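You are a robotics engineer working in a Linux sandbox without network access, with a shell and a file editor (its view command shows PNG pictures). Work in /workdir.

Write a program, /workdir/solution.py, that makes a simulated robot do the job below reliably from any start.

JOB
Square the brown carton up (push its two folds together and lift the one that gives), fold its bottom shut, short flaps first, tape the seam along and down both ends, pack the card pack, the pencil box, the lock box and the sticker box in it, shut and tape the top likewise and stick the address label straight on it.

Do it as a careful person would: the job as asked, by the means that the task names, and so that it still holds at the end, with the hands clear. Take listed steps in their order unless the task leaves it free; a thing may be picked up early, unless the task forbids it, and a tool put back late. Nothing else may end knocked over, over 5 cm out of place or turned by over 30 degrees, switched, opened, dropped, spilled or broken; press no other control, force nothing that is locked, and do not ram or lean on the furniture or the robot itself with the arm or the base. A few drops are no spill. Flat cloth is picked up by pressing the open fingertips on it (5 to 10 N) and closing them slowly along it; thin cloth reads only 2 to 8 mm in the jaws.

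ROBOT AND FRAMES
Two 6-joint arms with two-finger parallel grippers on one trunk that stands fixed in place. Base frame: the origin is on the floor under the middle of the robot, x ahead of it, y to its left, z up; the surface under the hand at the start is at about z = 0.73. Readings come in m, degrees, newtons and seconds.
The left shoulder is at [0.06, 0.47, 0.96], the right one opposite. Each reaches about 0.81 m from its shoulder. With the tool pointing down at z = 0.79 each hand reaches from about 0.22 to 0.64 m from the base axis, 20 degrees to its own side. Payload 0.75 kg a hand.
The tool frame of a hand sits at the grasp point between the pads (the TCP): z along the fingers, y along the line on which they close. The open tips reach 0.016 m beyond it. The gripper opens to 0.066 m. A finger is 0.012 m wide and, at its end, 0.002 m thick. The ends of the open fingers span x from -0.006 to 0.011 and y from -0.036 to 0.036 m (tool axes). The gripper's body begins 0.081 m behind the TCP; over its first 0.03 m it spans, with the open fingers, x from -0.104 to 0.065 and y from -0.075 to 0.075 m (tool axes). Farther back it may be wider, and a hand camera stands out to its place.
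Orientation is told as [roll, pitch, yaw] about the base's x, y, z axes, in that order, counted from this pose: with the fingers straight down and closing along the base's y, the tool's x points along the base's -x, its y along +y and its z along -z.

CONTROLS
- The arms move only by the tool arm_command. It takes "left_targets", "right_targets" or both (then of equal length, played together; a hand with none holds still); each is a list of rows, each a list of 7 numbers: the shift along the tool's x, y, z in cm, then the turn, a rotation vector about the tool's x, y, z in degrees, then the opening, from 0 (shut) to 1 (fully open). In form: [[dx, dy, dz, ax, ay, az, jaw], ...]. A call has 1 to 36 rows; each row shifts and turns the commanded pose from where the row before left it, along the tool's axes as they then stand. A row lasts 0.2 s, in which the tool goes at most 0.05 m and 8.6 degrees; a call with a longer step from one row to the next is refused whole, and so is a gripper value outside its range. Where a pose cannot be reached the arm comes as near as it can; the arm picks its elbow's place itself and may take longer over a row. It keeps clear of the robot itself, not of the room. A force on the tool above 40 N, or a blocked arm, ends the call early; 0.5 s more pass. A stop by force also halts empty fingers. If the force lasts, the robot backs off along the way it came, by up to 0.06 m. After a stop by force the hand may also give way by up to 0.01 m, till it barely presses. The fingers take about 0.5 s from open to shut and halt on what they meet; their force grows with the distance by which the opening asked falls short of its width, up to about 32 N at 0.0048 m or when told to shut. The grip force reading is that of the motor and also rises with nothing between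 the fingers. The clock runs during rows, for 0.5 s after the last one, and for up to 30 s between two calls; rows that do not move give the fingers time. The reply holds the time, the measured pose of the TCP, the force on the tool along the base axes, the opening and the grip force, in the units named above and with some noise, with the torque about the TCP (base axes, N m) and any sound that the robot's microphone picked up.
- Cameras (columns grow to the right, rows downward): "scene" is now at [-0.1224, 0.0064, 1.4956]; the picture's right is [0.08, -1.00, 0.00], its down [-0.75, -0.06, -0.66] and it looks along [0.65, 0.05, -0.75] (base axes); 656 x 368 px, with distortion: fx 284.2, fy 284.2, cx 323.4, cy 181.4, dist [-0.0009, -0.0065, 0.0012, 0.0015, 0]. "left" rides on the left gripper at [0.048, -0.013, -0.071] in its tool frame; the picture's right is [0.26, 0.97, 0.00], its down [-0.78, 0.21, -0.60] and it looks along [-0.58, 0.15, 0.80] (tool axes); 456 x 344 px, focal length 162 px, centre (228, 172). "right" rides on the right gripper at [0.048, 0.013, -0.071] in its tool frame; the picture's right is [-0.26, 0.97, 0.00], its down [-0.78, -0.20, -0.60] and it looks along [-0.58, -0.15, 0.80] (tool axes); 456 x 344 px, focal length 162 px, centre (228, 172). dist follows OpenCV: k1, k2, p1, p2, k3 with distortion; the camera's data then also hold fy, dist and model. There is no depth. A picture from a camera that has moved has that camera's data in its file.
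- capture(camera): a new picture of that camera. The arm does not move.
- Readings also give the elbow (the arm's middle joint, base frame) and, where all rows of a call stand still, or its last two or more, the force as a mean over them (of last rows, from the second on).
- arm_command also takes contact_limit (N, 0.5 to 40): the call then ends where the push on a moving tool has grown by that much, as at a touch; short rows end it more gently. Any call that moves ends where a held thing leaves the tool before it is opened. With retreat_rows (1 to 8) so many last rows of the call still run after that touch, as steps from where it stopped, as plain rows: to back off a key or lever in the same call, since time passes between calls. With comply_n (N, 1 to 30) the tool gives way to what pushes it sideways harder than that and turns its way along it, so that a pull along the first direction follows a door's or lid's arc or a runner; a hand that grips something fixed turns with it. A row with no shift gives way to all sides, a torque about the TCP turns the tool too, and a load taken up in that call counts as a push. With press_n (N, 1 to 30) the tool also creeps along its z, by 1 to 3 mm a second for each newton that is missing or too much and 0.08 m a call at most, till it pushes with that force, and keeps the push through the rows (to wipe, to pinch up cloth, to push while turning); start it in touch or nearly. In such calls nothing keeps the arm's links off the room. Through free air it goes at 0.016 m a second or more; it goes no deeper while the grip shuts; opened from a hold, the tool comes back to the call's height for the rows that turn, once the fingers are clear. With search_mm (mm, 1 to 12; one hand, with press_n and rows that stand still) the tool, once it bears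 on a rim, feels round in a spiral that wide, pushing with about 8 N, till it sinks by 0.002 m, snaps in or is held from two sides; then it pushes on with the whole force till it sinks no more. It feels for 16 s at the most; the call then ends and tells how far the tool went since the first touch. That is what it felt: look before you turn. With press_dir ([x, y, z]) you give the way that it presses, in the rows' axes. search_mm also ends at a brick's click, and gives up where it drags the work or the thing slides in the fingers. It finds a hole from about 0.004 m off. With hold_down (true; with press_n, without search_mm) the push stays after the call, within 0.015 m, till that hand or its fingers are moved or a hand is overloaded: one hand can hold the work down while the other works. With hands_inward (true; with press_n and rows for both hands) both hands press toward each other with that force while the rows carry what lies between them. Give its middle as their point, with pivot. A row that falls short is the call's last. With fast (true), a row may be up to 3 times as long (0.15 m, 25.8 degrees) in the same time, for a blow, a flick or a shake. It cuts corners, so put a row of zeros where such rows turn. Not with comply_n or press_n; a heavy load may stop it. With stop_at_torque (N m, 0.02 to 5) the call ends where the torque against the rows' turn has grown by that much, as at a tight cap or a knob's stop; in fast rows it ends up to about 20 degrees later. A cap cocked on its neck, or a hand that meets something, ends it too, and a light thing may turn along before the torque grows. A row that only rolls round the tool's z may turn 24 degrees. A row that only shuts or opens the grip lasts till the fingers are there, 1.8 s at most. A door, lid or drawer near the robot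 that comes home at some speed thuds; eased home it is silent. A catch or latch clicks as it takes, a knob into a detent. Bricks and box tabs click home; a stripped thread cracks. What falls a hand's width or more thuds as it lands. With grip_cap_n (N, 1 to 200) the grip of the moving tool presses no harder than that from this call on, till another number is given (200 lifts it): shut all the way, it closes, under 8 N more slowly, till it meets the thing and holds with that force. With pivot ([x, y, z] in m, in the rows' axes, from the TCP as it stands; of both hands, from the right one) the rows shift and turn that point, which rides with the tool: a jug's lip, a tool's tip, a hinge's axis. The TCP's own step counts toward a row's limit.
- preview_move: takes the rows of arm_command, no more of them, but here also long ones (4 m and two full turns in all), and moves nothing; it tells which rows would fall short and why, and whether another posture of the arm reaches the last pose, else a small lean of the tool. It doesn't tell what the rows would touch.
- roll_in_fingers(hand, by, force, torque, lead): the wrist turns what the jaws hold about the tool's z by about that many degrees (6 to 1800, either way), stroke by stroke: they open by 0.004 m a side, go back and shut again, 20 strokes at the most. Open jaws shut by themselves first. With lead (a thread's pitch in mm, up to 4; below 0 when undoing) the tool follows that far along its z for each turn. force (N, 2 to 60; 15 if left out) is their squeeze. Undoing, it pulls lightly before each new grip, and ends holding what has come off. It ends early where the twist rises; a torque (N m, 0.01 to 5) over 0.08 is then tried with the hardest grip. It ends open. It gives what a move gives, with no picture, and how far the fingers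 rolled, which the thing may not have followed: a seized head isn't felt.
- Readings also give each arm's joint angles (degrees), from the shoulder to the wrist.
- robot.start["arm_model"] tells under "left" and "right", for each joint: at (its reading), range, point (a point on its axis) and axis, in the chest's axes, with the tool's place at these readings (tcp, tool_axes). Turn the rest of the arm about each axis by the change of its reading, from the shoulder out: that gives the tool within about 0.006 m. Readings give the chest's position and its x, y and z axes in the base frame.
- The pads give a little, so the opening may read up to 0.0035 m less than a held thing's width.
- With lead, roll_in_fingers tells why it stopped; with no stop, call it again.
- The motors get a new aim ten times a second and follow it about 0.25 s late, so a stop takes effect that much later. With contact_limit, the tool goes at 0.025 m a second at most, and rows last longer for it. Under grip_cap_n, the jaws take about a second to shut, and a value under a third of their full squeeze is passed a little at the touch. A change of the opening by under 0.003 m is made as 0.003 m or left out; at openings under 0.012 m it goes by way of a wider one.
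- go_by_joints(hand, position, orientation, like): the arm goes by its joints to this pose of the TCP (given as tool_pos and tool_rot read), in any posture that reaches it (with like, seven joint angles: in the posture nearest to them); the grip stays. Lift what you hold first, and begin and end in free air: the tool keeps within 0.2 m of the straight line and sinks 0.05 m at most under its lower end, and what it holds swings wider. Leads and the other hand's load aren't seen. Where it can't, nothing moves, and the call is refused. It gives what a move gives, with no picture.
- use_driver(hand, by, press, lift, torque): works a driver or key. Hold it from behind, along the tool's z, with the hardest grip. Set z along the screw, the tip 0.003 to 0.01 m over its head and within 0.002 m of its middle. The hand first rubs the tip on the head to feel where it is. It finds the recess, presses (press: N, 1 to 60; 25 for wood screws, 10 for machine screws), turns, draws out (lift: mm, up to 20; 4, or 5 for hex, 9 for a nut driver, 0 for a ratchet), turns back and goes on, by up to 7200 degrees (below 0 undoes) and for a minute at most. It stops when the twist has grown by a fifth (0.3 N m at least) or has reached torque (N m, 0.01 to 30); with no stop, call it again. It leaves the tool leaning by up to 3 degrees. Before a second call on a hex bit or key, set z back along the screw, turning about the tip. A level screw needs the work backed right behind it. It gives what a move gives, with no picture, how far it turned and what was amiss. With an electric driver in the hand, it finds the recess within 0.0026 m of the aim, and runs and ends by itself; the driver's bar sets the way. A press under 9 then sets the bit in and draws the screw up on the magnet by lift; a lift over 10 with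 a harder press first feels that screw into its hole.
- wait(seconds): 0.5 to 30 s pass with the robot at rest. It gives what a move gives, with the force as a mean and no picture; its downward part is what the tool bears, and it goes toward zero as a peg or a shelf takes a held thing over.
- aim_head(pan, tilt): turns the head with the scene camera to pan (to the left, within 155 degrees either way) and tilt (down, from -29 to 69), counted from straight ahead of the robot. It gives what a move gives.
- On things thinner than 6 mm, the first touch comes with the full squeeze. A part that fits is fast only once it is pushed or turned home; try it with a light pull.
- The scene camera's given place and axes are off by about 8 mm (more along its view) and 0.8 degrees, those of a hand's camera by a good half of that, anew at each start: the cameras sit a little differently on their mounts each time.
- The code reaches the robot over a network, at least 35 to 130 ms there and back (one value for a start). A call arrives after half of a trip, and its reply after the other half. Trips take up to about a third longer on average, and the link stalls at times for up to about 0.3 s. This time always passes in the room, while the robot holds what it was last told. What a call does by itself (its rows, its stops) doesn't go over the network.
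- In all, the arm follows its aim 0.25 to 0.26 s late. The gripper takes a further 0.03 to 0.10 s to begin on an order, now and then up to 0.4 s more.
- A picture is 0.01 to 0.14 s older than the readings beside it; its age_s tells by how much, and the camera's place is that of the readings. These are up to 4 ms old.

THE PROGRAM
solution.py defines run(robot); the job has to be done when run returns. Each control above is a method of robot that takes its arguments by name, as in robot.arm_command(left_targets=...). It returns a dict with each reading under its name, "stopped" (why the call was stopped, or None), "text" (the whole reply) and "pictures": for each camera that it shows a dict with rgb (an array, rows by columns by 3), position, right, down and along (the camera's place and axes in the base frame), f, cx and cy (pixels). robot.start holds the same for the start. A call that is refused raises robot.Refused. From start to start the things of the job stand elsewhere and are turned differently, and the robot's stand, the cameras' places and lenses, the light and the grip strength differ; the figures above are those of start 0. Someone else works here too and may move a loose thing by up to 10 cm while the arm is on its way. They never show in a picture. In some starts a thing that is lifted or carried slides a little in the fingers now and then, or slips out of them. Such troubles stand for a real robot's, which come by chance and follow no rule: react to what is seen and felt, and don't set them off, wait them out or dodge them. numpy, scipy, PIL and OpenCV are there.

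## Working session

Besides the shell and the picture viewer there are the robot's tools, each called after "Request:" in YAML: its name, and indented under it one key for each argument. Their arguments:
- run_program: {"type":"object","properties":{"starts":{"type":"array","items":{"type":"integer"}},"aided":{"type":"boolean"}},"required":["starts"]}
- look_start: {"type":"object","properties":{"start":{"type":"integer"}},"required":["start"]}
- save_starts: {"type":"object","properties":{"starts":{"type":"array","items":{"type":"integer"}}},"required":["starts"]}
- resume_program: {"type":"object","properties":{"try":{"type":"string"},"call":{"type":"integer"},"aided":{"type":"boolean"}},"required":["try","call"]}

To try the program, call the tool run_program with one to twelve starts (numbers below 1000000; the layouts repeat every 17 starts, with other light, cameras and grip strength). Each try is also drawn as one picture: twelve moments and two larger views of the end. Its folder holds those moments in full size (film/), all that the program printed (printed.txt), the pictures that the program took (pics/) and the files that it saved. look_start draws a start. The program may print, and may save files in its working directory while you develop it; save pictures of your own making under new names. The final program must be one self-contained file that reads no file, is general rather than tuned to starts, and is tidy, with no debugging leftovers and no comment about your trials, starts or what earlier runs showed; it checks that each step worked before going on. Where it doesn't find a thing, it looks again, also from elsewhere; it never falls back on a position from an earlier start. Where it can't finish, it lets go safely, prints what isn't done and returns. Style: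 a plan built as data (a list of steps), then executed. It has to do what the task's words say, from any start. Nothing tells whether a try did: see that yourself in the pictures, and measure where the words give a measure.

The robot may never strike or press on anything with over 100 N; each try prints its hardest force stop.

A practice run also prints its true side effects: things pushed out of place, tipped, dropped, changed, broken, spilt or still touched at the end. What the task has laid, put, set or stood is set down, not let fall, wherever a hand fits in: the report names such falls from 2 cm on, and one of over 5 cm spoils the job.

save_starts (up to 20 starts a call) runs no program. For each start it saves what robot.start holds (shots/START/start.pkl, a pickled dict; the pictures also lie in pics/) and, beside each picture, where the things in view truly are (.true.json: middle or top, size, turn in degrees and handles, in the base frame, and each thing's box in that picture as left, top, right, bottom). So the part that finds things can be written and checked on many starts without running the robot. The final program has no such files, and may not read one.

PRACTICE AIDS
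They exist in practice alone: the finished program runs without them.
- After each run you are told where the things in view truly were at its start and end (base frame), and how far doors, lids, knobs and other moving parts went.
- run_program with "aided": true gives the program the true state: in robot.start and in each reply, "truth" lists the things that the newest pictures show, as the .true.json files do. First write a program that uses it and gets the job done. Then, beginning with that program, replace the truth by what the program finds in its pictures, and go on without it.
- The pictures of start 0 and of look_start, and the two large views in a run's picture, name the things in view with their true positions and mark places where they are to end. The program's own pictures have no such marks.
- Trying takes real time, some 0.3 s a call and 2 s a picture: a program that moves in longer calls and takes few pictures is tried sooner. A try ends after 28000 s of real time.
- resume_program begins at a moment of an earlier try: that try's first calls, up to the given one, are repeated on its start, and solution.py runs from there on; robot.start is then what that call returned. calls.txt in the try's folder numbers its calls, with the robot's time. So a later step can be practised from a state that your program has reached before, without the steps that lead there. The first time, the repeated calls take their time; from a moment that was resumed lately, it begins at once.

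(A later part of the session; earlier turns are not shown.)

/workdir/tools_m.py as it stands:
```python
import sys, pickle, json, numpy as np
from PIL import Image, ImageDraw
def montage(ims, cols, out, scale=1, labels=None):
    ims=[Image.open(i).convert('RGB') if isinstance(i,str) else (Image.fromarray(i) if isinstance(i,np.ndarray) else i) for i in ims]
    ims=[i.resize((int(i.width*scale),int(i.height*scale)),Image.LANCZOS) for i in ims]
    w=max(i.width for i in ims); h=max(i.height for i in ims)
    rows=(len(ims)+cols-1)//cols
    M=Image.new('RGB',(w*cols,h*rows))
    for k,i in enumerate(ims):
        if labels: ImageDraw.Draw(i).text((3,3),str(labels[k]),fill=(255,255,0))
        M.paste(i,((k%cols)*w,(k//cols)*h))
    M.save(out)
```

```bash
cd /workdir; for e in 13 21 22 23 24 25 1 2; do echo "#### e$e"; cat dev/e$e.py; done; cat dev/vis0.py dev/fake.py show.py
```

```text
#### e13
def body(b):
    C=flat_frame(b)
    b.call('aim_head',pan=-8,tilt=52)
    RL=lambda t:Rz(-90)@Ry(-t)@R0; RR=lambda t:Rz(90)@Ry(-t)@R0
    cor=(-.006,0,.016)
    L=lambda y,z,t: C@tip([0,y,z],RL(t),cor); R=lambda y,z,t: C@tip([0,y,z],RR(t),cor)
    D=lambda y,z: C@tip([0,y,z],Rz(45)@R0)
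    b.swing('right',D(-.09,.05),tag='over'); b.move('right',D(-.09,.003),step=.008,tag='press'); b.move('right',D(-.045,.003),step=.008,tag='drag')
    b.move('right',D(-.045,.06),tag='up'); b.pic('scene'); C=flat_frame(b)
    tl,tr=13,22
    b.play({'left':b.jpath('left',L(.12,.05,tl)),'right':b.jpath('right',R(-.275,.05,tr))},{'left':.7,'right':.7},tag='over')
    b.move2([L(.118,.04,tl),L(.118,.022,tl)],[R(-.27,.04,tr),R(-.27,.027,tr)],step=.012,tag='down')
    touch(b,'left',[0,0,-.035]); touch(b,'right',[0,0,-.035])
    zl=app(inv(C)@b.at('left'),cor)[2]; zr=app(inv(C)@b.at('right'),cor)[2]
    b.move2([L(.095,zl,tl)],[R(-.257,zr+.001,tr)],step=.005,tag='in')
    b.move('right',R(-.247,zr+.013,tr),R(-.239,zr+.041,tr),step=.005,tag='lift')
    for k in range(8):
        snap(b); th=b.fresh['brown carton left wall']['now']
        if th>8: break
        b.move('right',sh(b.cmd['right'],[-.001,.006,0.001]),step=.003)
    else: return
    def both(th,psi,tl,tr,push,up):
        u=np.array([np.cos(np.radians(psi)),np.sin(np.radians(psi))]); a=np.radians(th-psi); w=np.array([-np.cos(a),np.sin(a)])
        H=np.array([-.105,.004]); pl=H+.21*u; pr=H+.15*w; d=unit(pl-pr)*push/2
        return L(*(pl-d+[0,zl+up-.004]),tl),R(*(pr+d+[0,zr+up-.012]),tr)
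    def go(a,c,n,tag):
        P=[both(*(np.array(a)+(np.array(c)-a)*(i+1)/n)) for i in range(n)]
        b.move2([p[0] for p in P],[p[1] for p in P],step=.008,turn=4,tag=tag); snap(b); return c
    s=(35,0,20,20,.015,0); go(s,s,1,'35')
    s=go(s,(80,0,45,10,.01,0),4,'80'); snap(b,'left','right')
    s=go(s,(105,12,55,0,.01,.006),4,'105'); snap(b,'left','right')
    s=go(s,(135,25,70,0,.01,.008),4,'135'); snap(b,'left','right')
    s=go(s,(110,8,60,0,.01,.006),4,'110')
    s=go(s,(90,0,50,0,.0,.002),3,'90')
    s=go(s,(70,0,50,0,-.02,.002),2,'off')
    b.call('wait',seconds=5); snap(b)
    s=go(s,(50,0,50,0,-.03,.002),2,'off')
    b.call('wait',seconds=20); snap(b)
#### e21
def body(b):
    b.move2([sh(b.cmd['left'],[0,.02,.02]),sh(b.cmd['left'],[0,.15,.2])],[sh(b.cmd['right'],[0,-.02,.01]),sh(b.cmd['right'],[0,-.04,.04])])
    b.move('right',sh(b.cmd['right'],[0,0,.1]))
    b.pic('scene'); C=tube(b); th=np.radians(wall(b)); a=30
    G=lambda a:Ry(a)@Rz(25)@aim(X,-Z)
    P=C@T([-.122+.012,-.15*np.cos(th)-.005,.004+.15*np.sin(th)+.010],G(a)); back=sh(P,[-.028,0,0])
    b.swing('right',sh(back,[0,0,.06]),jaw=1,tag='over'); b.move('right',back,P,step=.012,tag='in'); snap(b,'right','scene')
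    b.play({'right':[sh(P,[0,0,z]) for z in(.004,.008,.014,.02,.026)]},{'right':0},tag='pinch'); snap(b,'right','scene')
    y=P[1,3]; x=P[0,3]
    b.move('right',T([x+.01,y,.97],G(38)),T([x+.02,y,1.01],G(58)),T([x+.03,y+.02,1.05],G(80)),step=.015,turn=5,tag='lift'); snap(b)
    b.move('right',T([.385,-.03,1.03],G(110)),turn=5,step=.015,tag='turn'); snap(b)
    arc=lambda t,a:T(np.array([.312,-.03,.735])+Ry(t-90)@[.155,0,.232],G(a))
    b.move('right',arc(74,110),step=.008,tag='down'); snap(b)
    b.move('right',arc(82,100),arc(90,92),step=.008,turn=3,tag='arc'); snap(b)
    b.grip('right',.6); snap(b); b.move('right',sh(b.cmd['right'],[0,-.02,.065]),step=.015,tag='off'); snap(b)
    print([(n,t.get('centre'),t.get('now')) for n,t in b.fresh.items() if 'carton' in n])
#### e22
def body(b):
    b.move2([sh(b.cmd['left'],[0,.02,.02]),sh(b.cmd['left'],[0,.15,.2])],[sh(b.cmd['right'],[0,-.02,.01]),sh(b.cmd['right'],[0,-.04,.04])])
    b.move('right',sh(b.cmd['right'],[0,0,.1]))
    b.pic('scene'); C=tube(b); th=np.radians(wall(b)); a=30
    G=lambda a:Ry(a)@Rz(25)@aim(X,-Z)
    P=C@T([-.122+.012,-.15*np.cos(th)-.005,.004+.15*np.sin(th)+.010],G(a)); back=sh(P,[-.028,0,0])
    b.swing('right',sh(back,[0,0,.06]),jaw=1,tag='over'); b.move('right',back,P,step=.012,tag='in')
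    b.play({'right':[sh(P,[0,0,z]) for z in(.004,.008,.014,.02,.026)]},{'right':0},tag='pinch')
    y=P[1,3]; x=P[0,3]
    b.move('right',T([x+.01,y,.97],G(38)),T([x+.02,y,1.01],G(58)),T([x+.04,y,1.05],G(80)),T([.44,-.07,1.02],G(92)),T([.485,-.07,.99],G(94)),step=.015,turn=5,tag='lift'); snap(b)
    b.move('right',T([.485,-.07,.962],G(94)),step=.005,tag='down'); snap(b)
    w=np.array(b.fresh['brown carton back wall']['centre']); S=T([w[0]-.077,w[1],.73],Rz(b.fresh['brown carton']['yaw']+90)); print('S',S[:3,3],w)
    RL=Rz(-90)@Ry(-42)@R0; Hn=np.array([.015,.105,.164])
    def F(al,r=.048,off=0): return S@tip(Hn+Rx(al)@[0,.004+off,r],RL)
    b.swing('left',sh(F(0,off=.05),[0,0,.02]),jaw=0,tag='over'); b.move('left',F(0,off=.04),F(0),step=.008,tag='in'); snap(b)
    al=0
    for to in(20,45,90,110,130):
        b.move('left',*[F(x) for x in np.arange(al+5,to+1,5)],step=.008,tag=f'to{to}'); snap(b)
        b.move('left',F(to,off=.05),step=.012,tag='off'); snap(b)
        al=max(0,to-45); b.move('left',F(al,off=.01),step=.012)
    b.move('left',F(0,off=.05)); b.call('wait',seconds=20); snap(b,'left','scene')
#### e23
def body(b):
    b.grip('right',.6); b.move('right',sh(b.cmd['right'],[0,-.03,.065]),sh(b.cmd['right'],[-.06,-.15,.09]),step=.02,tag='off'); snap(b)
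    S=stand(b); print('S',S[:3,3],rotv(S[:3,:3]))
    def F(h,al,tau,g=None,r=.054,off=0):
        s=-SIDE[h]; rho=np.radians(al+tau)
        if g is None: g=(.004*np.cos(rho)+(.076-r)*np.sin(rho))*np.clip((100-al-tau)/25,0,1)
        R=Rx(-s*tau)@R0
        return S@tip(np.array([0,s*.105,.164])+Rx(s*al)@[0,s*(.004+off),r],R,(0,s*g/2,.016))
    both=lambda f,**k:b.move2(f('left'),f('right'),**k)
    b.play({h:b.jpath(h,sh(F(h,0,25,0),[0,0,.055])) for h in SIDE},{h:1 for h in SIDE},tag='over')
    both(lambda h:[F(h,0,18)],step=.012,tag='down'); snap(b,'left','right','scene')
    b.play({h:[b.cmd[h]]*6 for h in SIDE},{h:0 for h in SIDE},grip_cap_n=8,tag='pinch'); snap(b)
    S=T([.39,-.01,.733]); both(lambda h:[F(h,0,6)],step=.008,tag='carry'); snap(b); S=T([.39,-.01,.73])
    tau=lambda al:np.interp(al,[0,45,90,130],[6,24,42,34])
    al=0
    for to in(15,30,45,65,90,110,130):
        both(lambda h:[F(h,x,tau(x)) for x in np.arange(al+5,to+1,5)],step=.008,tag=f'to{to}'); snap(b); al=to
    both(lambda h:[b.cmd[h]@T([0,0,-.05]),b.cmd[h]@T([0,0,-.13])],step=.015,tag='off'); snap(b)
    b.call('wait',seconds=20); snap(b)
#### e24
def body(b):
    S=stand(b)
    G=T([.077,0,.234],Ry(90)@Rz(25)@aim(X,-Z))
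    b.move('left',sh(b.cmd['left'],[0,.1,.05]),grip_cap_n=200)
    b.move('right',sh(b.cmd['right'],[0,-.03,.07]),jaw=1); b.swing('right',sh(S@G,[0,-.02,.05])); b.move('right',S@G,step=.012); b.grip('right',0,grip_cap_n=200); snap(b)
    E=T([.38,-.08,.735],Rz(-45)); b.move('right',sh(S@G,[0,0,.006]),E@G,sh(E@G,[0,0,-.005]),step=.012,turn=5,tag='turn'); b.grip('right',1); b.move('right',sh(b.cmd['right'],[-.01,-.01,.055]),step=.015); snap(b)
    S=stand(b)@T(R=Rz(90)); print('S',S[:3,3],rotv(S[:3,:3]))
    beta={'left':0,'right':20}
    def F(h,al,tau,g=None,r=.054,off=0):
        s=-SIDE[h]; rho=np.radians(al+tau)
        if g is None: g=(.004*np.cos(rho)+(.076-r)*np.sin(rho))*np.clip((100-al-tau)/25,0,1)
        R=Rx(-s*tau)@Ry(-beta[h])@R0
        return S@tip(np.array([0,s*.075,.168])+Rx(s*al)@[0,s*(.004+off),r],R,(0,s*g/2,.016))
    both=lambda f,**k:b.move2(f('left'),f('right'),**k)
    b.play({h:b.jpath(h,sh(F(h,0,28,0),[0,0,.055])) for h in SIDE},{h:.8 for h in SIDE},tag='over')
    both(lambda h:[F(h,0,20)],step=.012,tag='down'); snap(b,'left','right','scene')
    b.play({h:[b.cmd[h]]*6 for h in SIDE},{h:0 for h in SIDE},grip_cap_n=8,tag='pinch'); snap(b)
    tau=lambda al:np.interp(al,[0,45,90,130],[20,36,45,45])
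    al=0
    for to in(15,30,45,65,90,110,125):
        both(lambda h:[F(h,x,tau(x)) for x in np.arange(al+5,to+1,5)],step=.008,tag=f'to{to}'); snap(b); al=to
    both(lambda h:[sh(b.cmd[h],[0,0,.04])@T([0,0,-.02]),sh(b.cmd[h],[0,0,.06])@T([0,0,-.1])],step=.015,tag='off'); snap(b)
#### e25
def body(b):
    S=stand(b); hz=.164
    RR=lambda t:Rz(90)@Ry(-t)@R0@Rz(180); RL=lambda t:Rz(-90)@Ry(-t)@R0
    H2=lambda z:S@tip([.015,-.068,hz+z],RR(48))
    H1=lambda x,y,z,t=33,o=0:S@tip([x,y,hz+z],Rx(-o)@Ry(-t)@R0)
    b.move('left',sh(b.cmd['left'],[0,.03,.05]),grip_cap_n=200); b.move('right',sh(b.cmd['right'],[0,-.03,.03]),grip_cap_n=200)
    b.swing('right',H2(.06)); b.move('right',H2(-.016),step=.008,tag='hold'); snap(b)
    b.swing('left',H1(.048,.018,.10,33,8),jaw=1); snap(b,'left','scene')
    b.move('left',H1(.048,.018,.05),H1(.048,.016,-.02),step=.008,tag='down'); snap(b,'left','scene')
    b.move('left',H1(.048,0,-.048),step=.005,tag='mid'); snap(b,'left','scene')
    b.move('right',H2(.03),step=.012,tag='off'); snap(b,'left','scene')
    def P(h,be,back=0):
        s=SIDE[h]; R=RR(75) if s>0 else RL(75)
        return S@T([s*.075,0,hz+.004],Ry(-s*be))@T([s*.002,-s*(.097+back),.047],R)
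    b.move('right',sh(P('right',0,.05),[-.02,0,0]),P('right',0,.045),jaw=.7,step=.02); b.move('right',P('right',0),step=.012,tag='in'); snap(b,'right','scene')
    b.grip('right',0,tag='pinch'); snap(b)
    b.move('right',*[P('right',x) for x in range(5,41,5)],tag='roll'); snap(b,'left','scene')
    b.grip('left',.3); snap(b)
    b.move('left',H1(.03,0,.01,22,5),H1(.012,.005,.07,10,22),H1(.01,.03,.12,10,35),step=.012,turn=5,tag='out'); snap(b)
    b.move('right',*[P('right',x) for x in range(45,71,5)],tag='roll'); snap(b)
    b.move('left',sh(b.cmd['left'],[-.04,.13,0])); b.swing('left',P('left',0,.05),jaw=.7); b.move('left',P('left',0),step=.012,tag='in'); snap(b,'left','scene')
    b.grip('left',0,tag='pinch'); snap(b)
    b.move('left',*[P('left',x) for x in range(5,41,5)],tag='roll'); snap(b)
    b.move('left',*[P('left',x) for x in range(45,71,5)],tag='roll'); snap(b)
    b.move2([P('left',x) for x in(75,80,85)],[P('right',x) for x in(75,80,85)],tag='roll'); snap(b)
    b.move2([P('left',x) for x in(70,55,40)],[P('right',x) for x in(70,55,40)],turn=5,tag='back'); snap(b)
    b.play({h:[b.cmd[h]]*3 for h in SIDE},{h:.3 for h in SIDE}); b.move2([P('left',40,.07)],[P('right',40,.07)],step=.015,tag='off'); snap(b)
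#### e1
def body(b):
    g=b.truth['red tape gun']; G=T(g['centre'],Rz(g['yaw']))
    H=T([-0.058,-0.017,-0.002],Ry(-20)@R0)
    b.call('aim_head',pan=-25,tilt=45)
    b.move('right',sh(G@H,[0,0,.12]),tag='over'); b.move('right',sh(G@H,[0,0,.05]),tag='over'); b.pic('right')
    b.move('right',G@H,step=.01,tag='down'); b.pic('right')
    b.grip('right',0,tag='grip'); b.pic('right'); b.pic('scene'); b.state()
    b.move('right',sh(G@H,[0,0,.06]),step=.01,tag='lift'); b.pic('right'); b.pic('scene'); b.state()
    b.move('right',sh(G@H,[0,0,.25]),tag='lift')
    def gun(p,tilt,head=120):
        R=Rz(head)@np.array([-X,Z,Y]).T@Rz(-tilt)
        return T(np.array(p)-R@[.141,-.05,0],R)@H
    b.swing('right',gun([.53,-.33,.86],50),tag='turn'); b.pic('right'); b.pic('scene'); b.state()
    b.swing('left',look_from('left',[.52,.06,.88],[.53,-.33,.8]),tag='look'); b.pic('left')
    b.move('right',gun([.53,-.33,.78],50),tag='low'); b.pic('left')
    for z in (.765,.755,.75,.745):
        b.move('right',gun([.53,-.33,z],50),step=.004,tag='press'); b.pic('left'); b.state()
    for d in (.02,.06,.1):
        b.move('right',gun([.53-d*.5,-.33+d*.866,.745],50),step=.005,tag='pull'); b.pic('left'); b.pic('scene'); b.state()
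    b.move('right',gun([.53-.12*.5,-.33+.12*.866,.79],50),step=.005,tag='raise'); b.pic('left'); b.pic('scene'); b.pic('right'); b.state()
    print(b.fresh.keys())
#### e2
def body(b):
    b.jaw['right']=0
    b.pic('scene')
    H=T([-0.058,-0.017,-0.002],Ry(-45)@R0)
    G=true_gun(b,(b.at('right')@inv(H))[:3,:3]); H=inv(G)@b.at('right'); print('H',H[:3,3],rotv(H[:3,:3]@R0))
    def gun(p,tilt,head=100):
        R=Rz(head)@np.array([-X,Z,Y]).T@Rz(-tilt)
        return T(np.array(p)-R@[.141,-.05,0],R)@H
    def st():
        b.pic('left')
        if 'red tape gun' not in b.fresh: b.pic('scene')
        if 'red tape gun' in b.fresh:
            G=true_gun(b,(b.at('right')@inv(H))[:3,:3]); K=inv(G)@b.at('right'); print('   roller',app(G,[.141,-.05,0]),'gx',G[:3,0],'H',K[:3,3],rotv(K[:3,:3]@H[:3,:3].T).round(1),b.fresh.get('brown carton',{}).get('centre'),[n for n in b.fresh if 'tape' in n or 'strip' in n])
    P=lambda d,z:[.48-d*.174,-.42+d*.985,z]
    b.swing('right',gun(P(0,.8),50),like=b.q('right'),tag='turn')
    b.swing('left',look_from('left',[.49,0.0,.86],[.47,-.33,.74]),tag='look'); st()
    for z in (.77,.755,.745,.735):
        b.move('right',gun(P(0,z),50),step=.004,tag='press'); st()
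    for d in (.02,.06,.12):
        b.move('right',gun(P(d,.738),50),step=.005,tag='pull'); st()
    b.move('right',gun(P(.14,.79),50),step=.005,tag='raise'); st(); b.pic('scene')
    b.move('right',gun(P(.16,.82),50),step=.005,tag='raise'); st(); b.pic('scene')
    print(b.fresh.keys())
import json,numpy as np,cv2
from PIL import Image
def loadpic(path):
    p=json.load(open(path.replace('.png','.json')))
    for k in('position','right','down','along'): p[k]=np.array(p[k])
    p['rgb']=np.array(Image.open(path).convert('RGB')); return p
def proj(p,X):
    X=np.asarray(X,float); q=(X-p['position'])@np.array([p['right'],p['down'],p['along']]).T
    x,y=q[...,0]/q[...,2],q[...,1]/q[...,2]
    if 'dist' in p:
        k1,k2,p1,p2,k3=p['dist']; r2=x*x+y*y; g=1+k1*r2+k2*r2**2+k3*r2**3
        x,y=x*g+2*p1*x*y+p2*(r2+2*x*x),y*g+p1*(r2+2*y*y)+2*p2*x*y
    return np.stack([p['f']*x+p['cx'],p.get('fy',p['f'])*y+p['cy']],-1)
def ortho(p,o,ex,ey,ur,vr,res=0.0005,grid=0.02):
    u=np.arange(ur[0],ur[1],res);v=np.arange(vr[1],vr[0],-res);U,V=np.meshgrid(u,v)
    uv=proj(p,np.array(o)+U[...,None]*np.array(ex)+V[...,None]*np.array(ey)).astype(np.float32)
    im=cv2.remap(p['rgb'],uv[...,0]-.5,uv[...,1]-.5,cv2.INTER_CUBIC)
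    if grid:
        for a in np.arange(np.ceil(ur[0]/grid),ur[1]/grid):
            for b in np.arange(np.ceil(vr[0]/grid),vr[1]/grid):
                c=(int((a*grid-ur[0])/res),int((vr[1]-b*grid)/res)); cv2.circle(im,c,1 if (a%5 or b%5) else 3,(0,255,255),-1)
    return im
"""dry run of solution.py on a kinematic stand-in: python3 dev/fake.py START"""
import sys,pickle,json,copy,os
ns={}; exec(open('/workdir/solution.py').read(),ns); globals().update({k:v for k,v in ns.items() if not k.startswith('__')})
class Fake:
    class Refused(Exception): pass
    def __init__(s,n):
        s.start=pickle.load(open(f'/workdir/shots/{n}/start.pkl','rb')); tr={}
        for c in('scene','left','right'):
            for t in json.load(open(f'/workdir/shots/{n}/pics/000_{c}.true.json'))['things']: tr[t['name']]=t
        s.start['truth']=list(tr.values()); s.r=copy.copy(s.start); s.r['text']='a: 0'; s.M={h:T(*pose(s.r,h)) for h in SIDE}
    def arm_command(s,**k):
        s.r=dict(s.r)
        for h in SIDE:
            for row in k.get(h+'_targets',[]):
                assert np.linalg.norm(row[:3])<=5*(3 if k.get('fast') else 1) and np.linalg.norm(row[3:6])<=8.6*(3 if k.get('fast') else 1),row
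                s.M[h]=s.M[h]@T(np.array(row[:3])/100,rotm(row[3:6])); q,m=ik(h,s.M[h][:3,3],s.M[h][:3,:3],joints(s.r,h))
                if m<0: print('FAKE unreachable',h,q,m)
                if q is not None: s.r[h+'_joint angles']=list(np.insert(q,2,0))
                s.r[h+'_finger_gap']=round(row[6]*0.0659,4)
            s.r[h+'_tool_pos']=list(s.M[h][:3,3]); s.r[h+'_tool_rot']=list(torpy(s.M[h][:3,:3]))
        s.r['t']=round(s.r['t']+.5+.2*len(k.get('left_targets',k.get('right_targets'))),1); return s.r
    def __getattr__(s,n): return lambda **k: s.r
os.makedirs('/tmp/fake',exist_ok=True); os.chdir('/tmp/fake'); run(Fake(int(sys.argv[1])))
"""python3 show.py RUN(-1=last) 'regex' cols scale [crop x0,y0,x1,y1 for scene] -> v/a.png"""
import sys,glob,re
from tools_m import *
runs=sorted(glob.glob('/workdir/runs/*'),key=lambda s:int(s.split('/')[-1].split('_')[0]))
a=sys.argv[1]; d=runs[int(a)] if a.startswith('-') else [r for r in runs if r.split('/')[-1].startswith(a.zfill(3)+'_')][0]
f=[x for x in sorted(glob.glob(d+'/pics/*.png'),key=lambda s:int(s.split('/')[-1].split('_')[0])) if re.search(sys.argv[2],x.split('/')[-1])]
import os
if os.environ.get('S'): f=eval('f['+os.environ['S']+']')
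crop=eval(sys.argv[5]) if len(sys.argv)>5 else None
ims=[]
for x in f:
    im=Image.open(x)
    if 'scene' not in x: im=im.rotate(180)
    if crop and ('scene' in x or not any('scene' in y for y in f)): im=im.crop(crop)
    if 'scene' in x and crop and any('scene' not in y for y in f): im=im.resize((456,int(456*im.height/im.width)),Image.LANCZOS)
    ims.append(im)
montage(ims,int(sys.argv[3]),'/workdir/v/'+os.environ.get('O','a')+'.png',float(sys.argv[4]),[x.split('/')[-1][:-4] for x in f]); print(d,len(f))
```

View /workdir/start0/pics/000_scene.png

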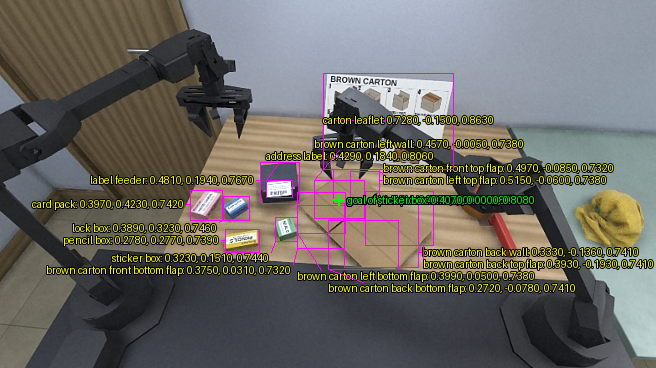

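```bash
cd /workdir; python3 - <<'E'
import json
d=json.load(open('shots/12/pics/000_scene.true.json'))
for k,v in d.items():
    if k!='things': print(k,v)
for t in d['things']: print({k:v for k,v in t.items() if k not in('box',)})
E
ls runs; ls v; ls runs/039*; du -sh runs
```

```text
time_s 0.0
{'name': 'card pack', 'centre': [0.282, 0.125, 0.742], 'size': [0.092, 0.056, 0.024], 'yaw': -87.0, 'tilt': 0, 'foot_top_z': [0.73, 0.754]}
{'name': 'brown carton inside', 'top': [0.347, -0.075, 0.808], 'size': [0.198, 0.138], 'yaw': -90.0}
{'name': 'pencil box', 'centre': [0.469, 0.301, 0.739], 'size': [0.096, 0.046, 0.018], 'yaw': 163.0, 'tilt': 0, 'foot_top_z': [0.73, 0.748]}
{'name': 'lock box', 'centre': [0.365, 0.3, 0.746], 'size': [0.062, 0.042, 0.032], 'yaw': 152.0, 'tilt': 0, 'foot_top_z': [0.73, 0.762]}
{'name': 'sticker box', 'centre': [0.468, 0.176, 0.744], 'size': [0.054, 0.054, 0.028], 'yaw': 128.0, 'tilt': 0, 'foot_top_z': [0.73, 0.758]}
{'name': 'address label', 'centre': [0.53, 0.16, 0.806], 'size': [0.076, 0.06, 0.0], 'yaw': -90.0, 'tilt': 0, 'foot_top_z': [0.805, 0.806]}
{'name': 'brown carton left bottom flap', 'centre': [0.307, -0.045, 0.738], 'handles': [[0.277, -0.069, 0.739]], 'moves': 'turns', 'axis': [0.0, -1.0, 0.03], 'pivot': [0.345, -0.045, 0.738], 'now': 0.0, 'shut_open': [90.0, 0.0]}
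{'name': 'brown carton front bottom flap', 'centre': [0.303, -0.075, 0.732], 'handles': [[0.273, -0.041, 0.732]], 'moves': 'turns', 'axis': [0.0, 1.0, 0.0], 'pivot': [0.341, -0.075, 0.732], 'now': 0.0, 'shut_open': [90.0, 0.0]}
{'name': 'brown carton left wall', 'centre': [0.387, -0.045, 0.738], 'moves': 'turns', 'axis': [-1.0, 0.0, 0.0], 'pivot': [0.387, -0.12, 0.739], 'now': 2.0, 'shut_open': [90.0, 0.0]}
{'name': 'brown carton back bottom flap', 'centre': [0.303, -0.225, 0.741], 'handles': [[0.274, -0.259, 0.741]], 'moves': 'turns', 'axis': [0.0, -1.0, 0.0], 'pivot': [0.341, -0.225, 0.741], 'now': 0.0, 'shut_open': [90.0, 0.0]}
{'name': 'brown carton back wall', 'centre': [0.387, -0.225, 0.741], 'moves': 'turns', 'axis': [-1.0, 0.0, 0.0], 'pivot': [0.387, -0.33, 0.739], 'now': 178.0, 'shut_open': [90.0, 0.0]}
{'name': 'brown carton left top flap', 'centre': [0.467, -0.045, 0.738], 'handles': [[0.497, -0.045, 0.738]], 'moves': 'turns', 'axis': [0.0, 1.0, -0.03], 'pivot': [0.429, -0.045, 0.738], 'now': 0.0, 'shut_open': [90.0, 0.0]}
{'name': 'brown carton front top flap', 'centre': [0.471, -0.075, 0.732], 'handles': [[0.501, -0.075, 0.732]], 'moves': 'turns', 'axis': [0.0, -1.0, 0.0], 'pivot': [0.433, -0.075, 0.732], 'now': 0.0, 'shut_open': [90.0, 0.0]}
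{'name': 'label feeder', 'centre': [0.583, 0.16, 0.767], 'size': [0.12, 0.118, 0.075], 'yaw': -90.0, 'tilt': 0, 'foot_top_z': [0.73, 0.805]}
{'name': 'brown carton back top flap', 'centre': [0.471, -0.225, 0.741], 'handles': [[0.501, -0.225, 0.741]], 'moves': 'turns', 'axis': [0.0, 1.0, 0.0], 'pivot': [0.433, -0.225, 0.741], 'now': 0.0, 'shut_open': [90.0, 0.0]}
002_start7
003_start7
004_start7
005_start7
006_start12
007_start12
008_start12
009_start12
009_start3
010_start12
011_start12
012_start12
013_start12
014_start12
015_start12
016_start12
017_start12
018_start12
019_start12
020_start12
021_start12
022_start12
023_start12
024_start12
025_start12
026_start12
027_start12
028_start12
029_start12
030_start12
031_start12
032_start12
033_start12
034_start12
035_start12
036_start12
037_start12
038_start12
039_start12
a.png
b.png
c.png
calls.txt
film
film.png
log.pkl
marks.pkl
pics
printed.txt
solution.py
369M	runs
```

```bash
cd /workdir; ls runs/002_start7/pics runs/003_start7/pics runs/004_start7/pics | grep png | tr '\n' ' '; python3 - <<'E'
import json,glob
for n in (7,):
  for f in glob.glob(f'shots/{n}/pics/*.true.json'):
    d=json.load(open(f))
    for t in d['things']:
        if 'gun' in t['name'] or 'leaflet' in t['name'] or t['name']=='brown carton' or 'goal' in t['name']: print(f,{k:v for k,v in t.items() if k not in('box',)})
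E
python3 show.py 4 'left' 3 1.3
```

```text
000_left.png 000_right.png 000_scene.png 003_scene.png 005_scene.png 007_right.png 009_right.png 012_right.png 014_right.png 016_right.png 019_right.png 021_right.png 023_right.png 027_right.png 031_left.png 033_left.png 036_left.png 039_left.png 000_left.png 000_right.png 000_scene.png 044_right.png 065_right.png 067_right.png 070_right.png 072_right.png 075_right.png 077_right.png 081_left.png 083_left.png 085_left.png 088_left.png 090_left.png 092_left.png 000_left.png 000_right.png 000_scene.png 004_right.png 007_right.png 009_right.png 010_scene.png 012_right.png 013_scene.png 017_right.png 018_scene.png 020_left.png 023_left.png 025_left.png 027_left.png 029_left.png 032_left.png 034_left.png 035_scene.png 037_left.png 038_scene.png 040_left.png 041_scene.png 043_left.png 044_scene.png 045_right.png shots/7/pics/000_scene.true.json {'name': 'brown carton', 'centre': [0.437, -0.225, 0.732], 'size': [0.21, 0.091, 0.004], 'yaw': -90.0, 'tilt': 0, 'foot_top_z': [0.73, 0.733]}
shots/7/pics/000_scene.true.json {'name': 'red tape gun', 'centre': [0.456, -0.626, 0.759], 'size': [0.307, 0.125, 0.058], 'yaw': 10.0, 'tilt': 0, 'foot_top_z': [0.73, 0.788], 'handles': [[0.367, -0.659, 0.759]]}
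shots/7/pics/000_right.true.json {'name': 'brown carton', 'centre': [0.437, -0.225, 0.732], 'size': [0.21, 0.091, 0.004], 'yaw': -90.0, 'tilt': 0, 'foot_top_z': [0.73, 0.733]}
shots/7/pics/000_right.true.json {'name': 'red tape gun', 'centre': [0.456, -0.626, 0.759], 'size': [0.307, 0.125, 0.058], 'yaw': 10.0, 'tilt': 0, 'foot_top_z': [0.73, 0.788], 'handles': [[0.367, -0.659, 0.759]]}
shots/7/pics/000_left.true.json {'name': 'brown carton', 'centre': [0.437, -0.225, 0.732], 'size': [0.21, 0.091, 0.004], 'yaw': -90.0, 'tilt': 0, 'foot_top_z': [0.73, 0.733]}
shots/7/pics/000_left.true.json {'name': 'red tape gun', 'centre': [0.456, -0.626, 0.759], 'size': [0.307, 0.125, 0.058], 'yaw': 10.0, 'tilt': 0, 'foot_top_z': [0.73, 0.788], 'handles': [[0.367, -0.659, 0.759]]}
/workdir/runs/004_start7 11
```

View /workdir/v/a.png

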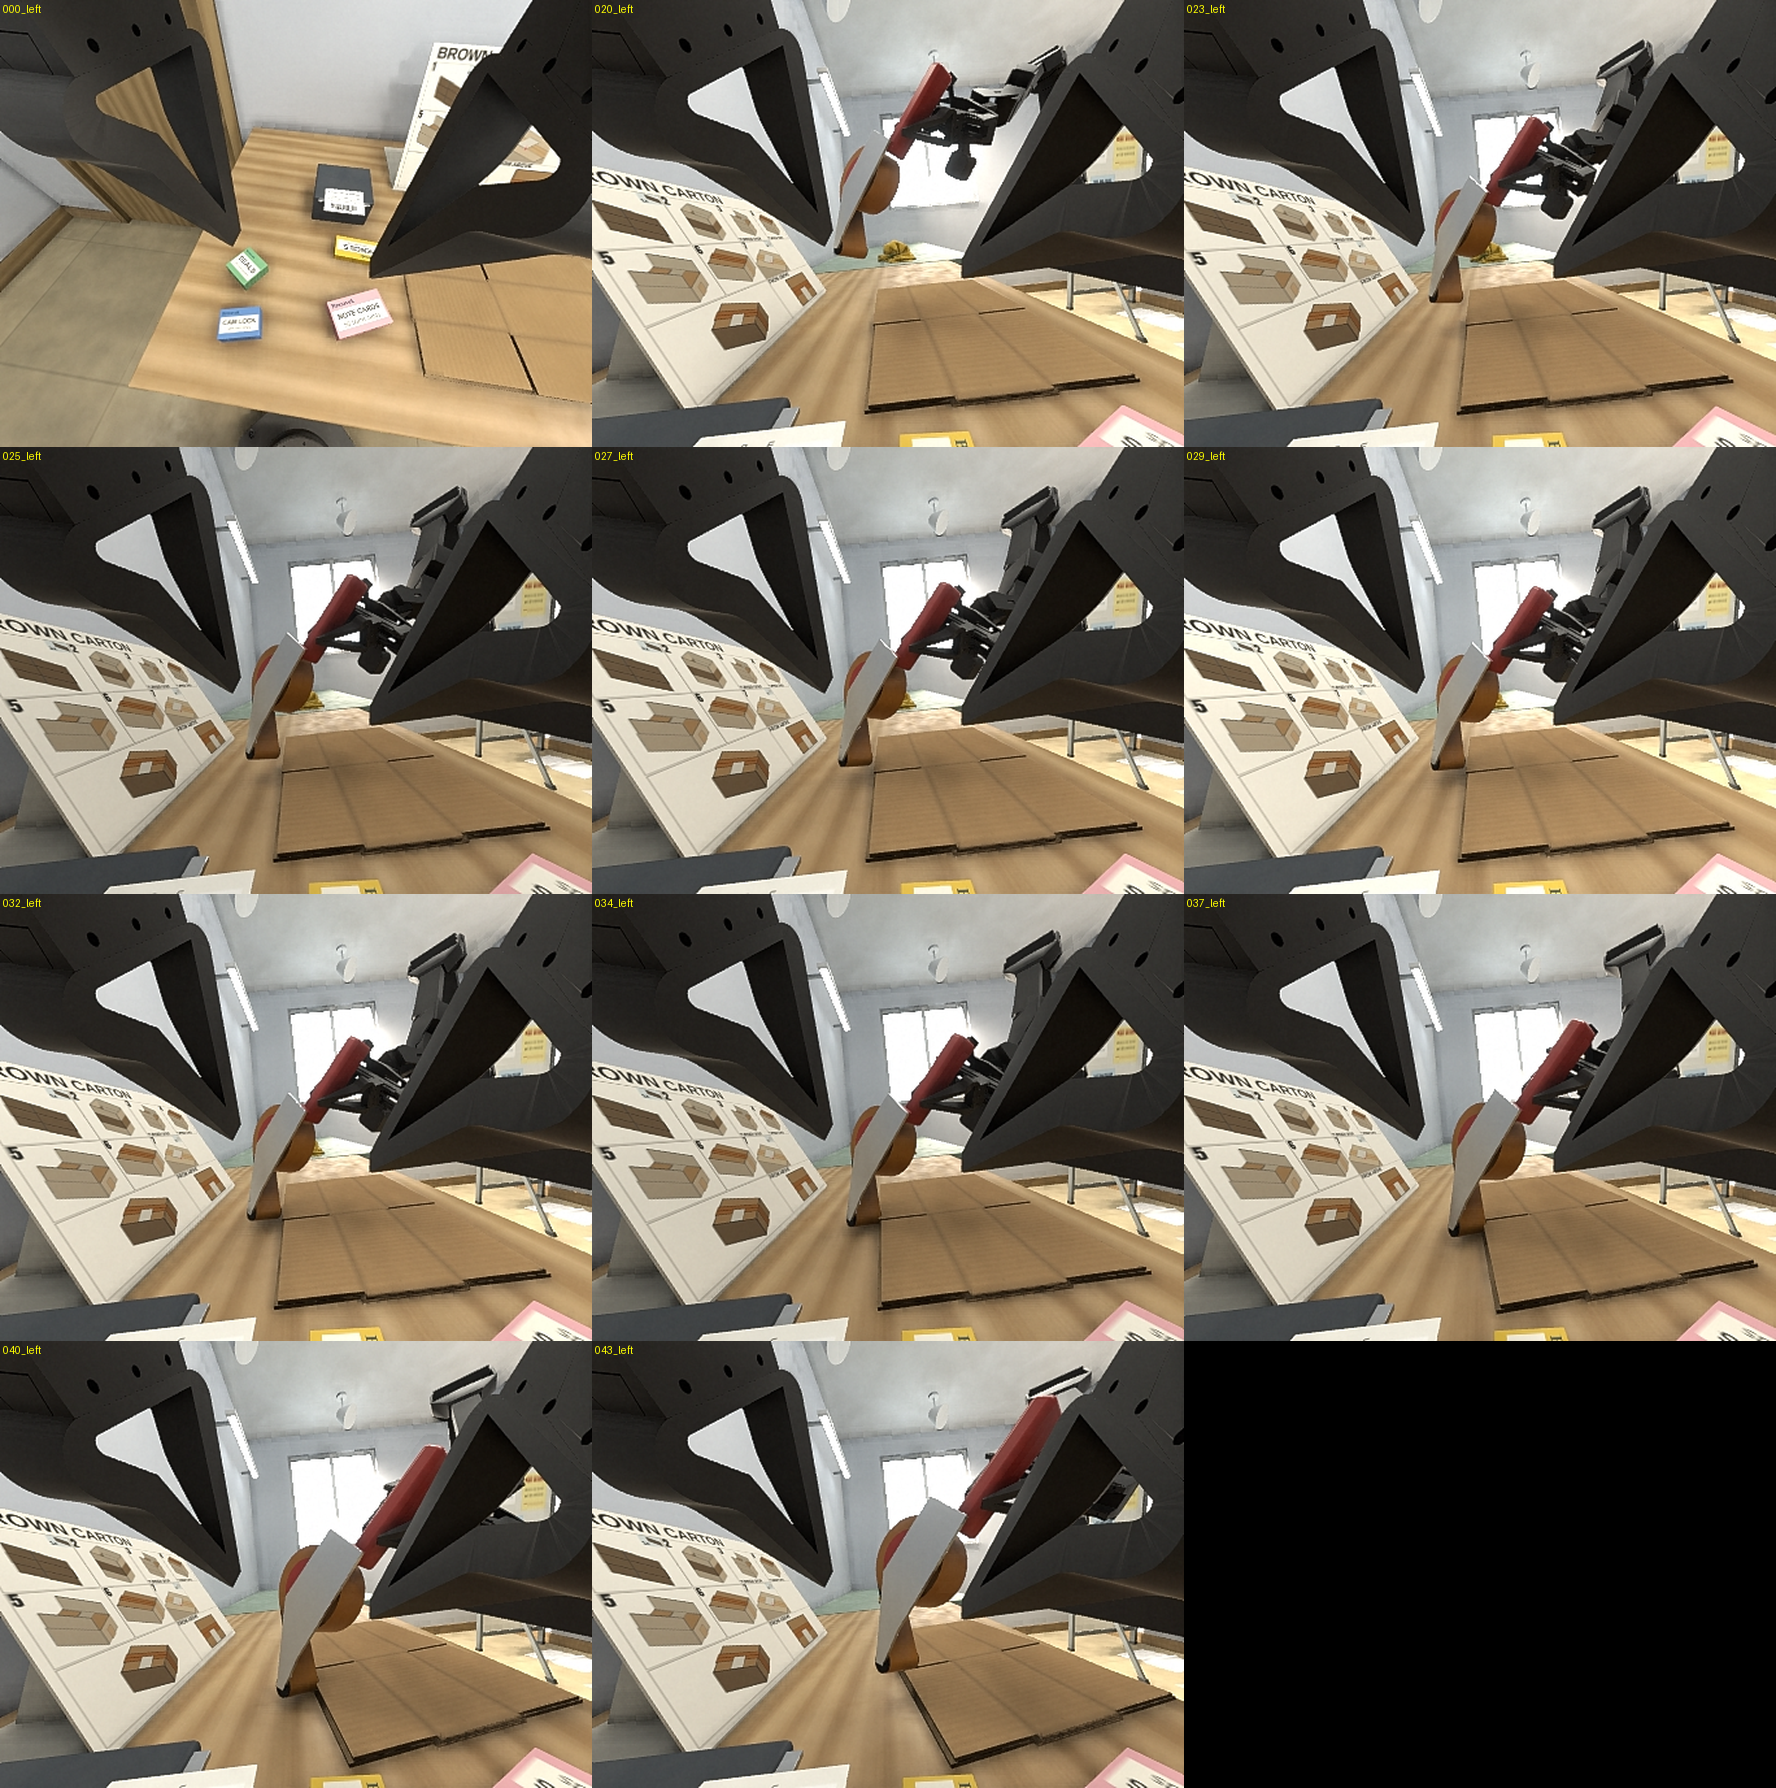

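```bash
cd /workdir; S=1: python3 show.py 3 'right|left' 4 1.1
```

```text
/workdir/runs/003_start7 14
```

View /workdir/v/a.png

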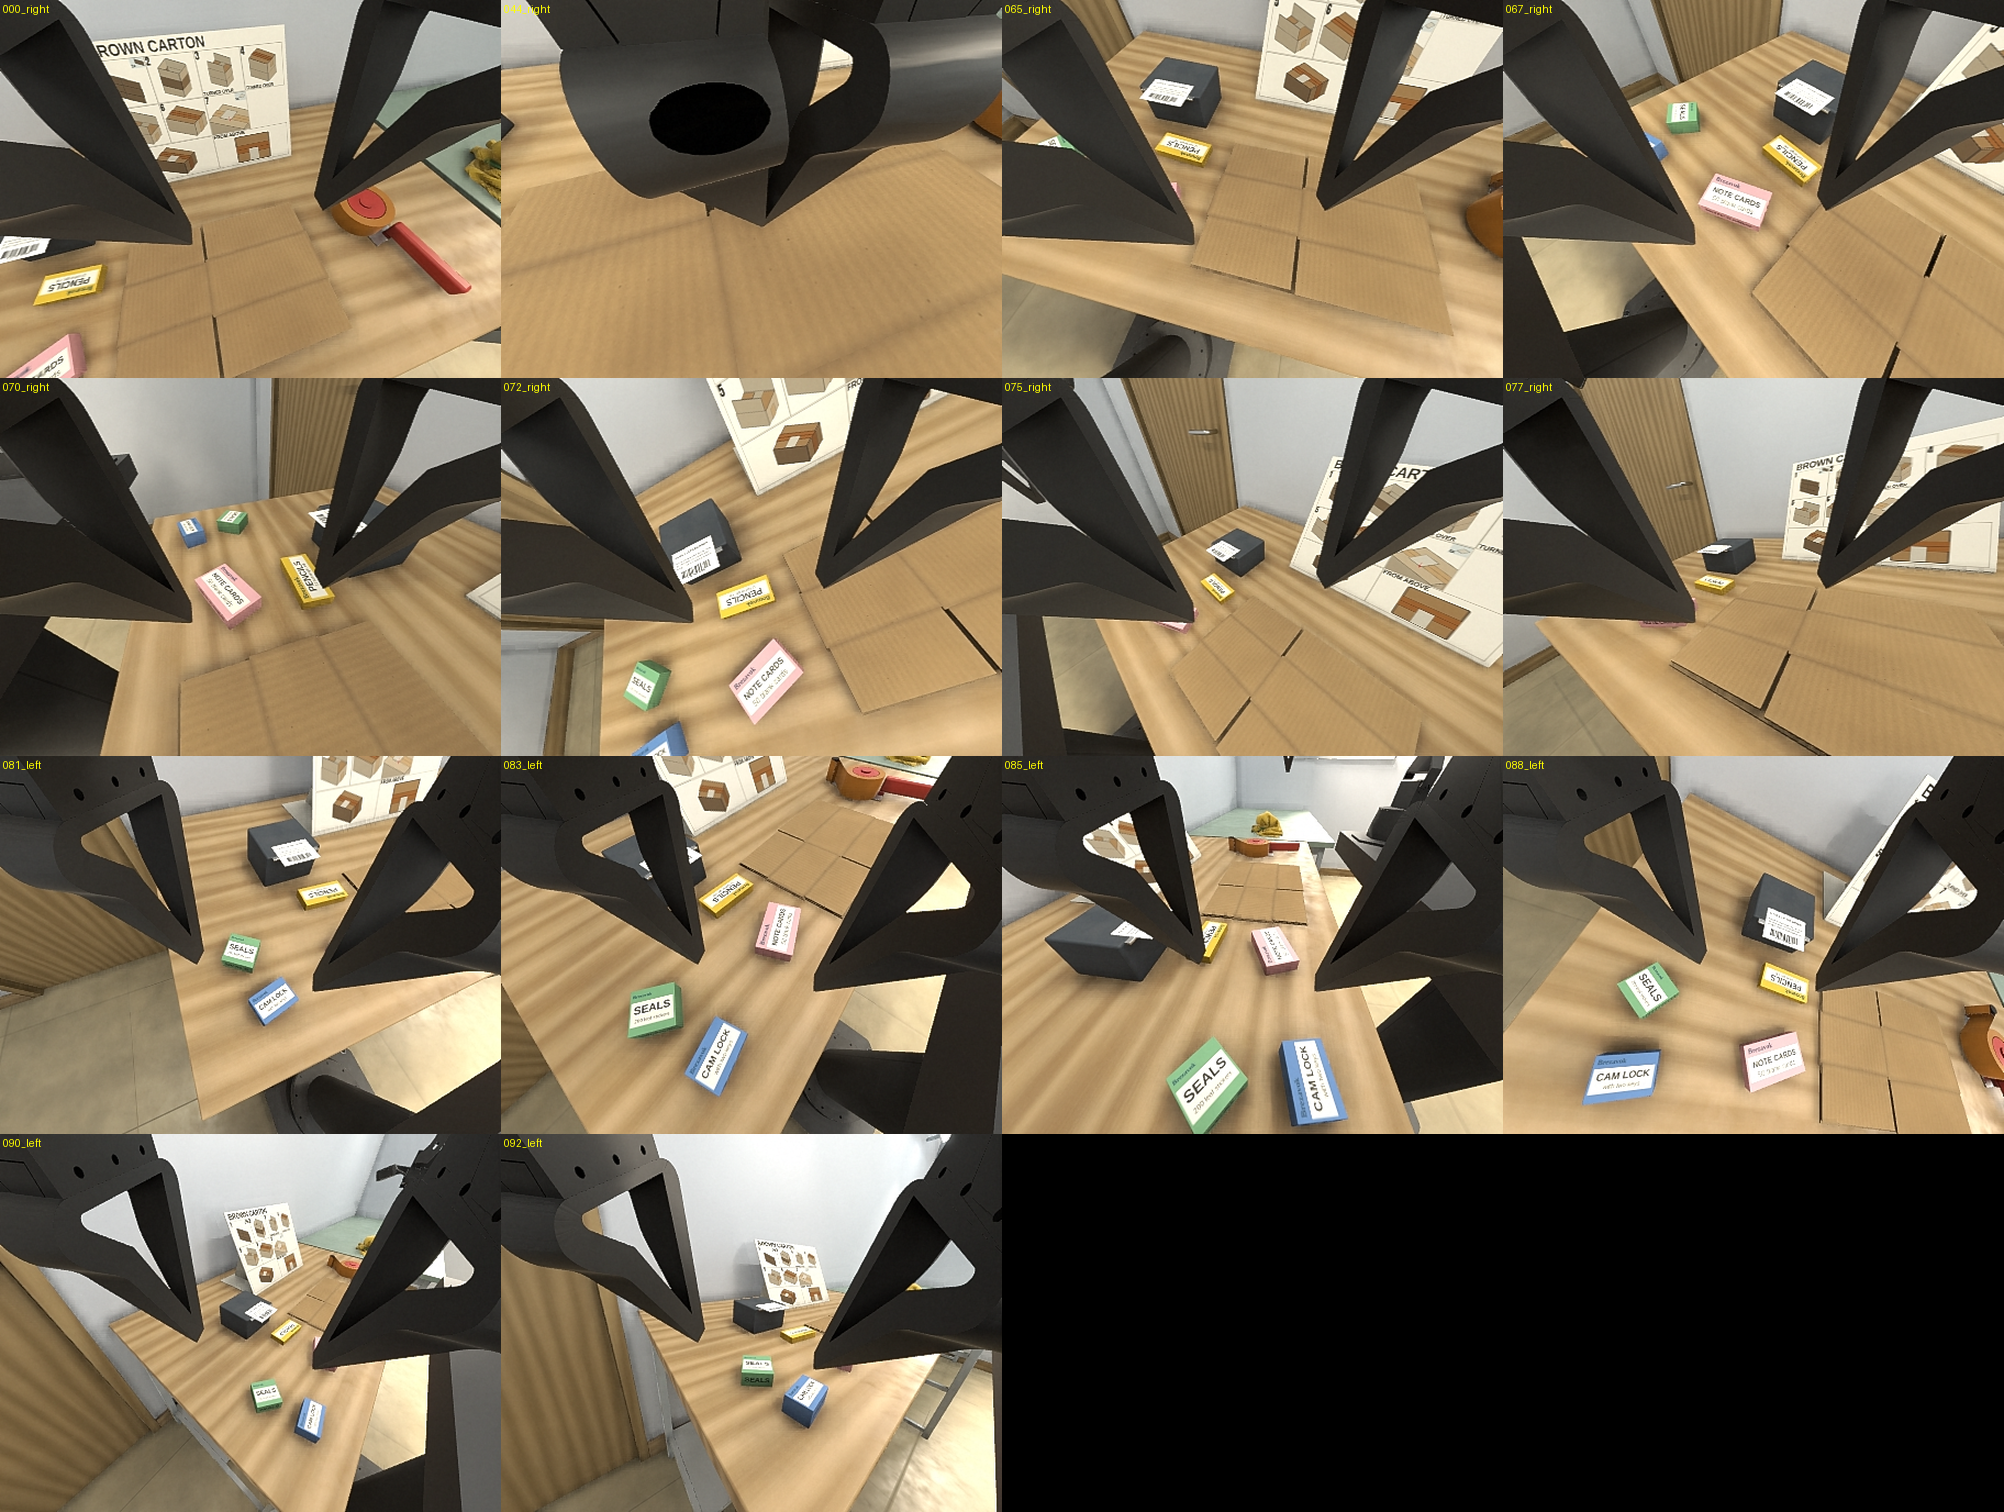

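```bash
cd /workdir; S=2: python3 show.py 2 'right|left' 4 1.1
```

```text
/workdir/runs/002_start7 13
```

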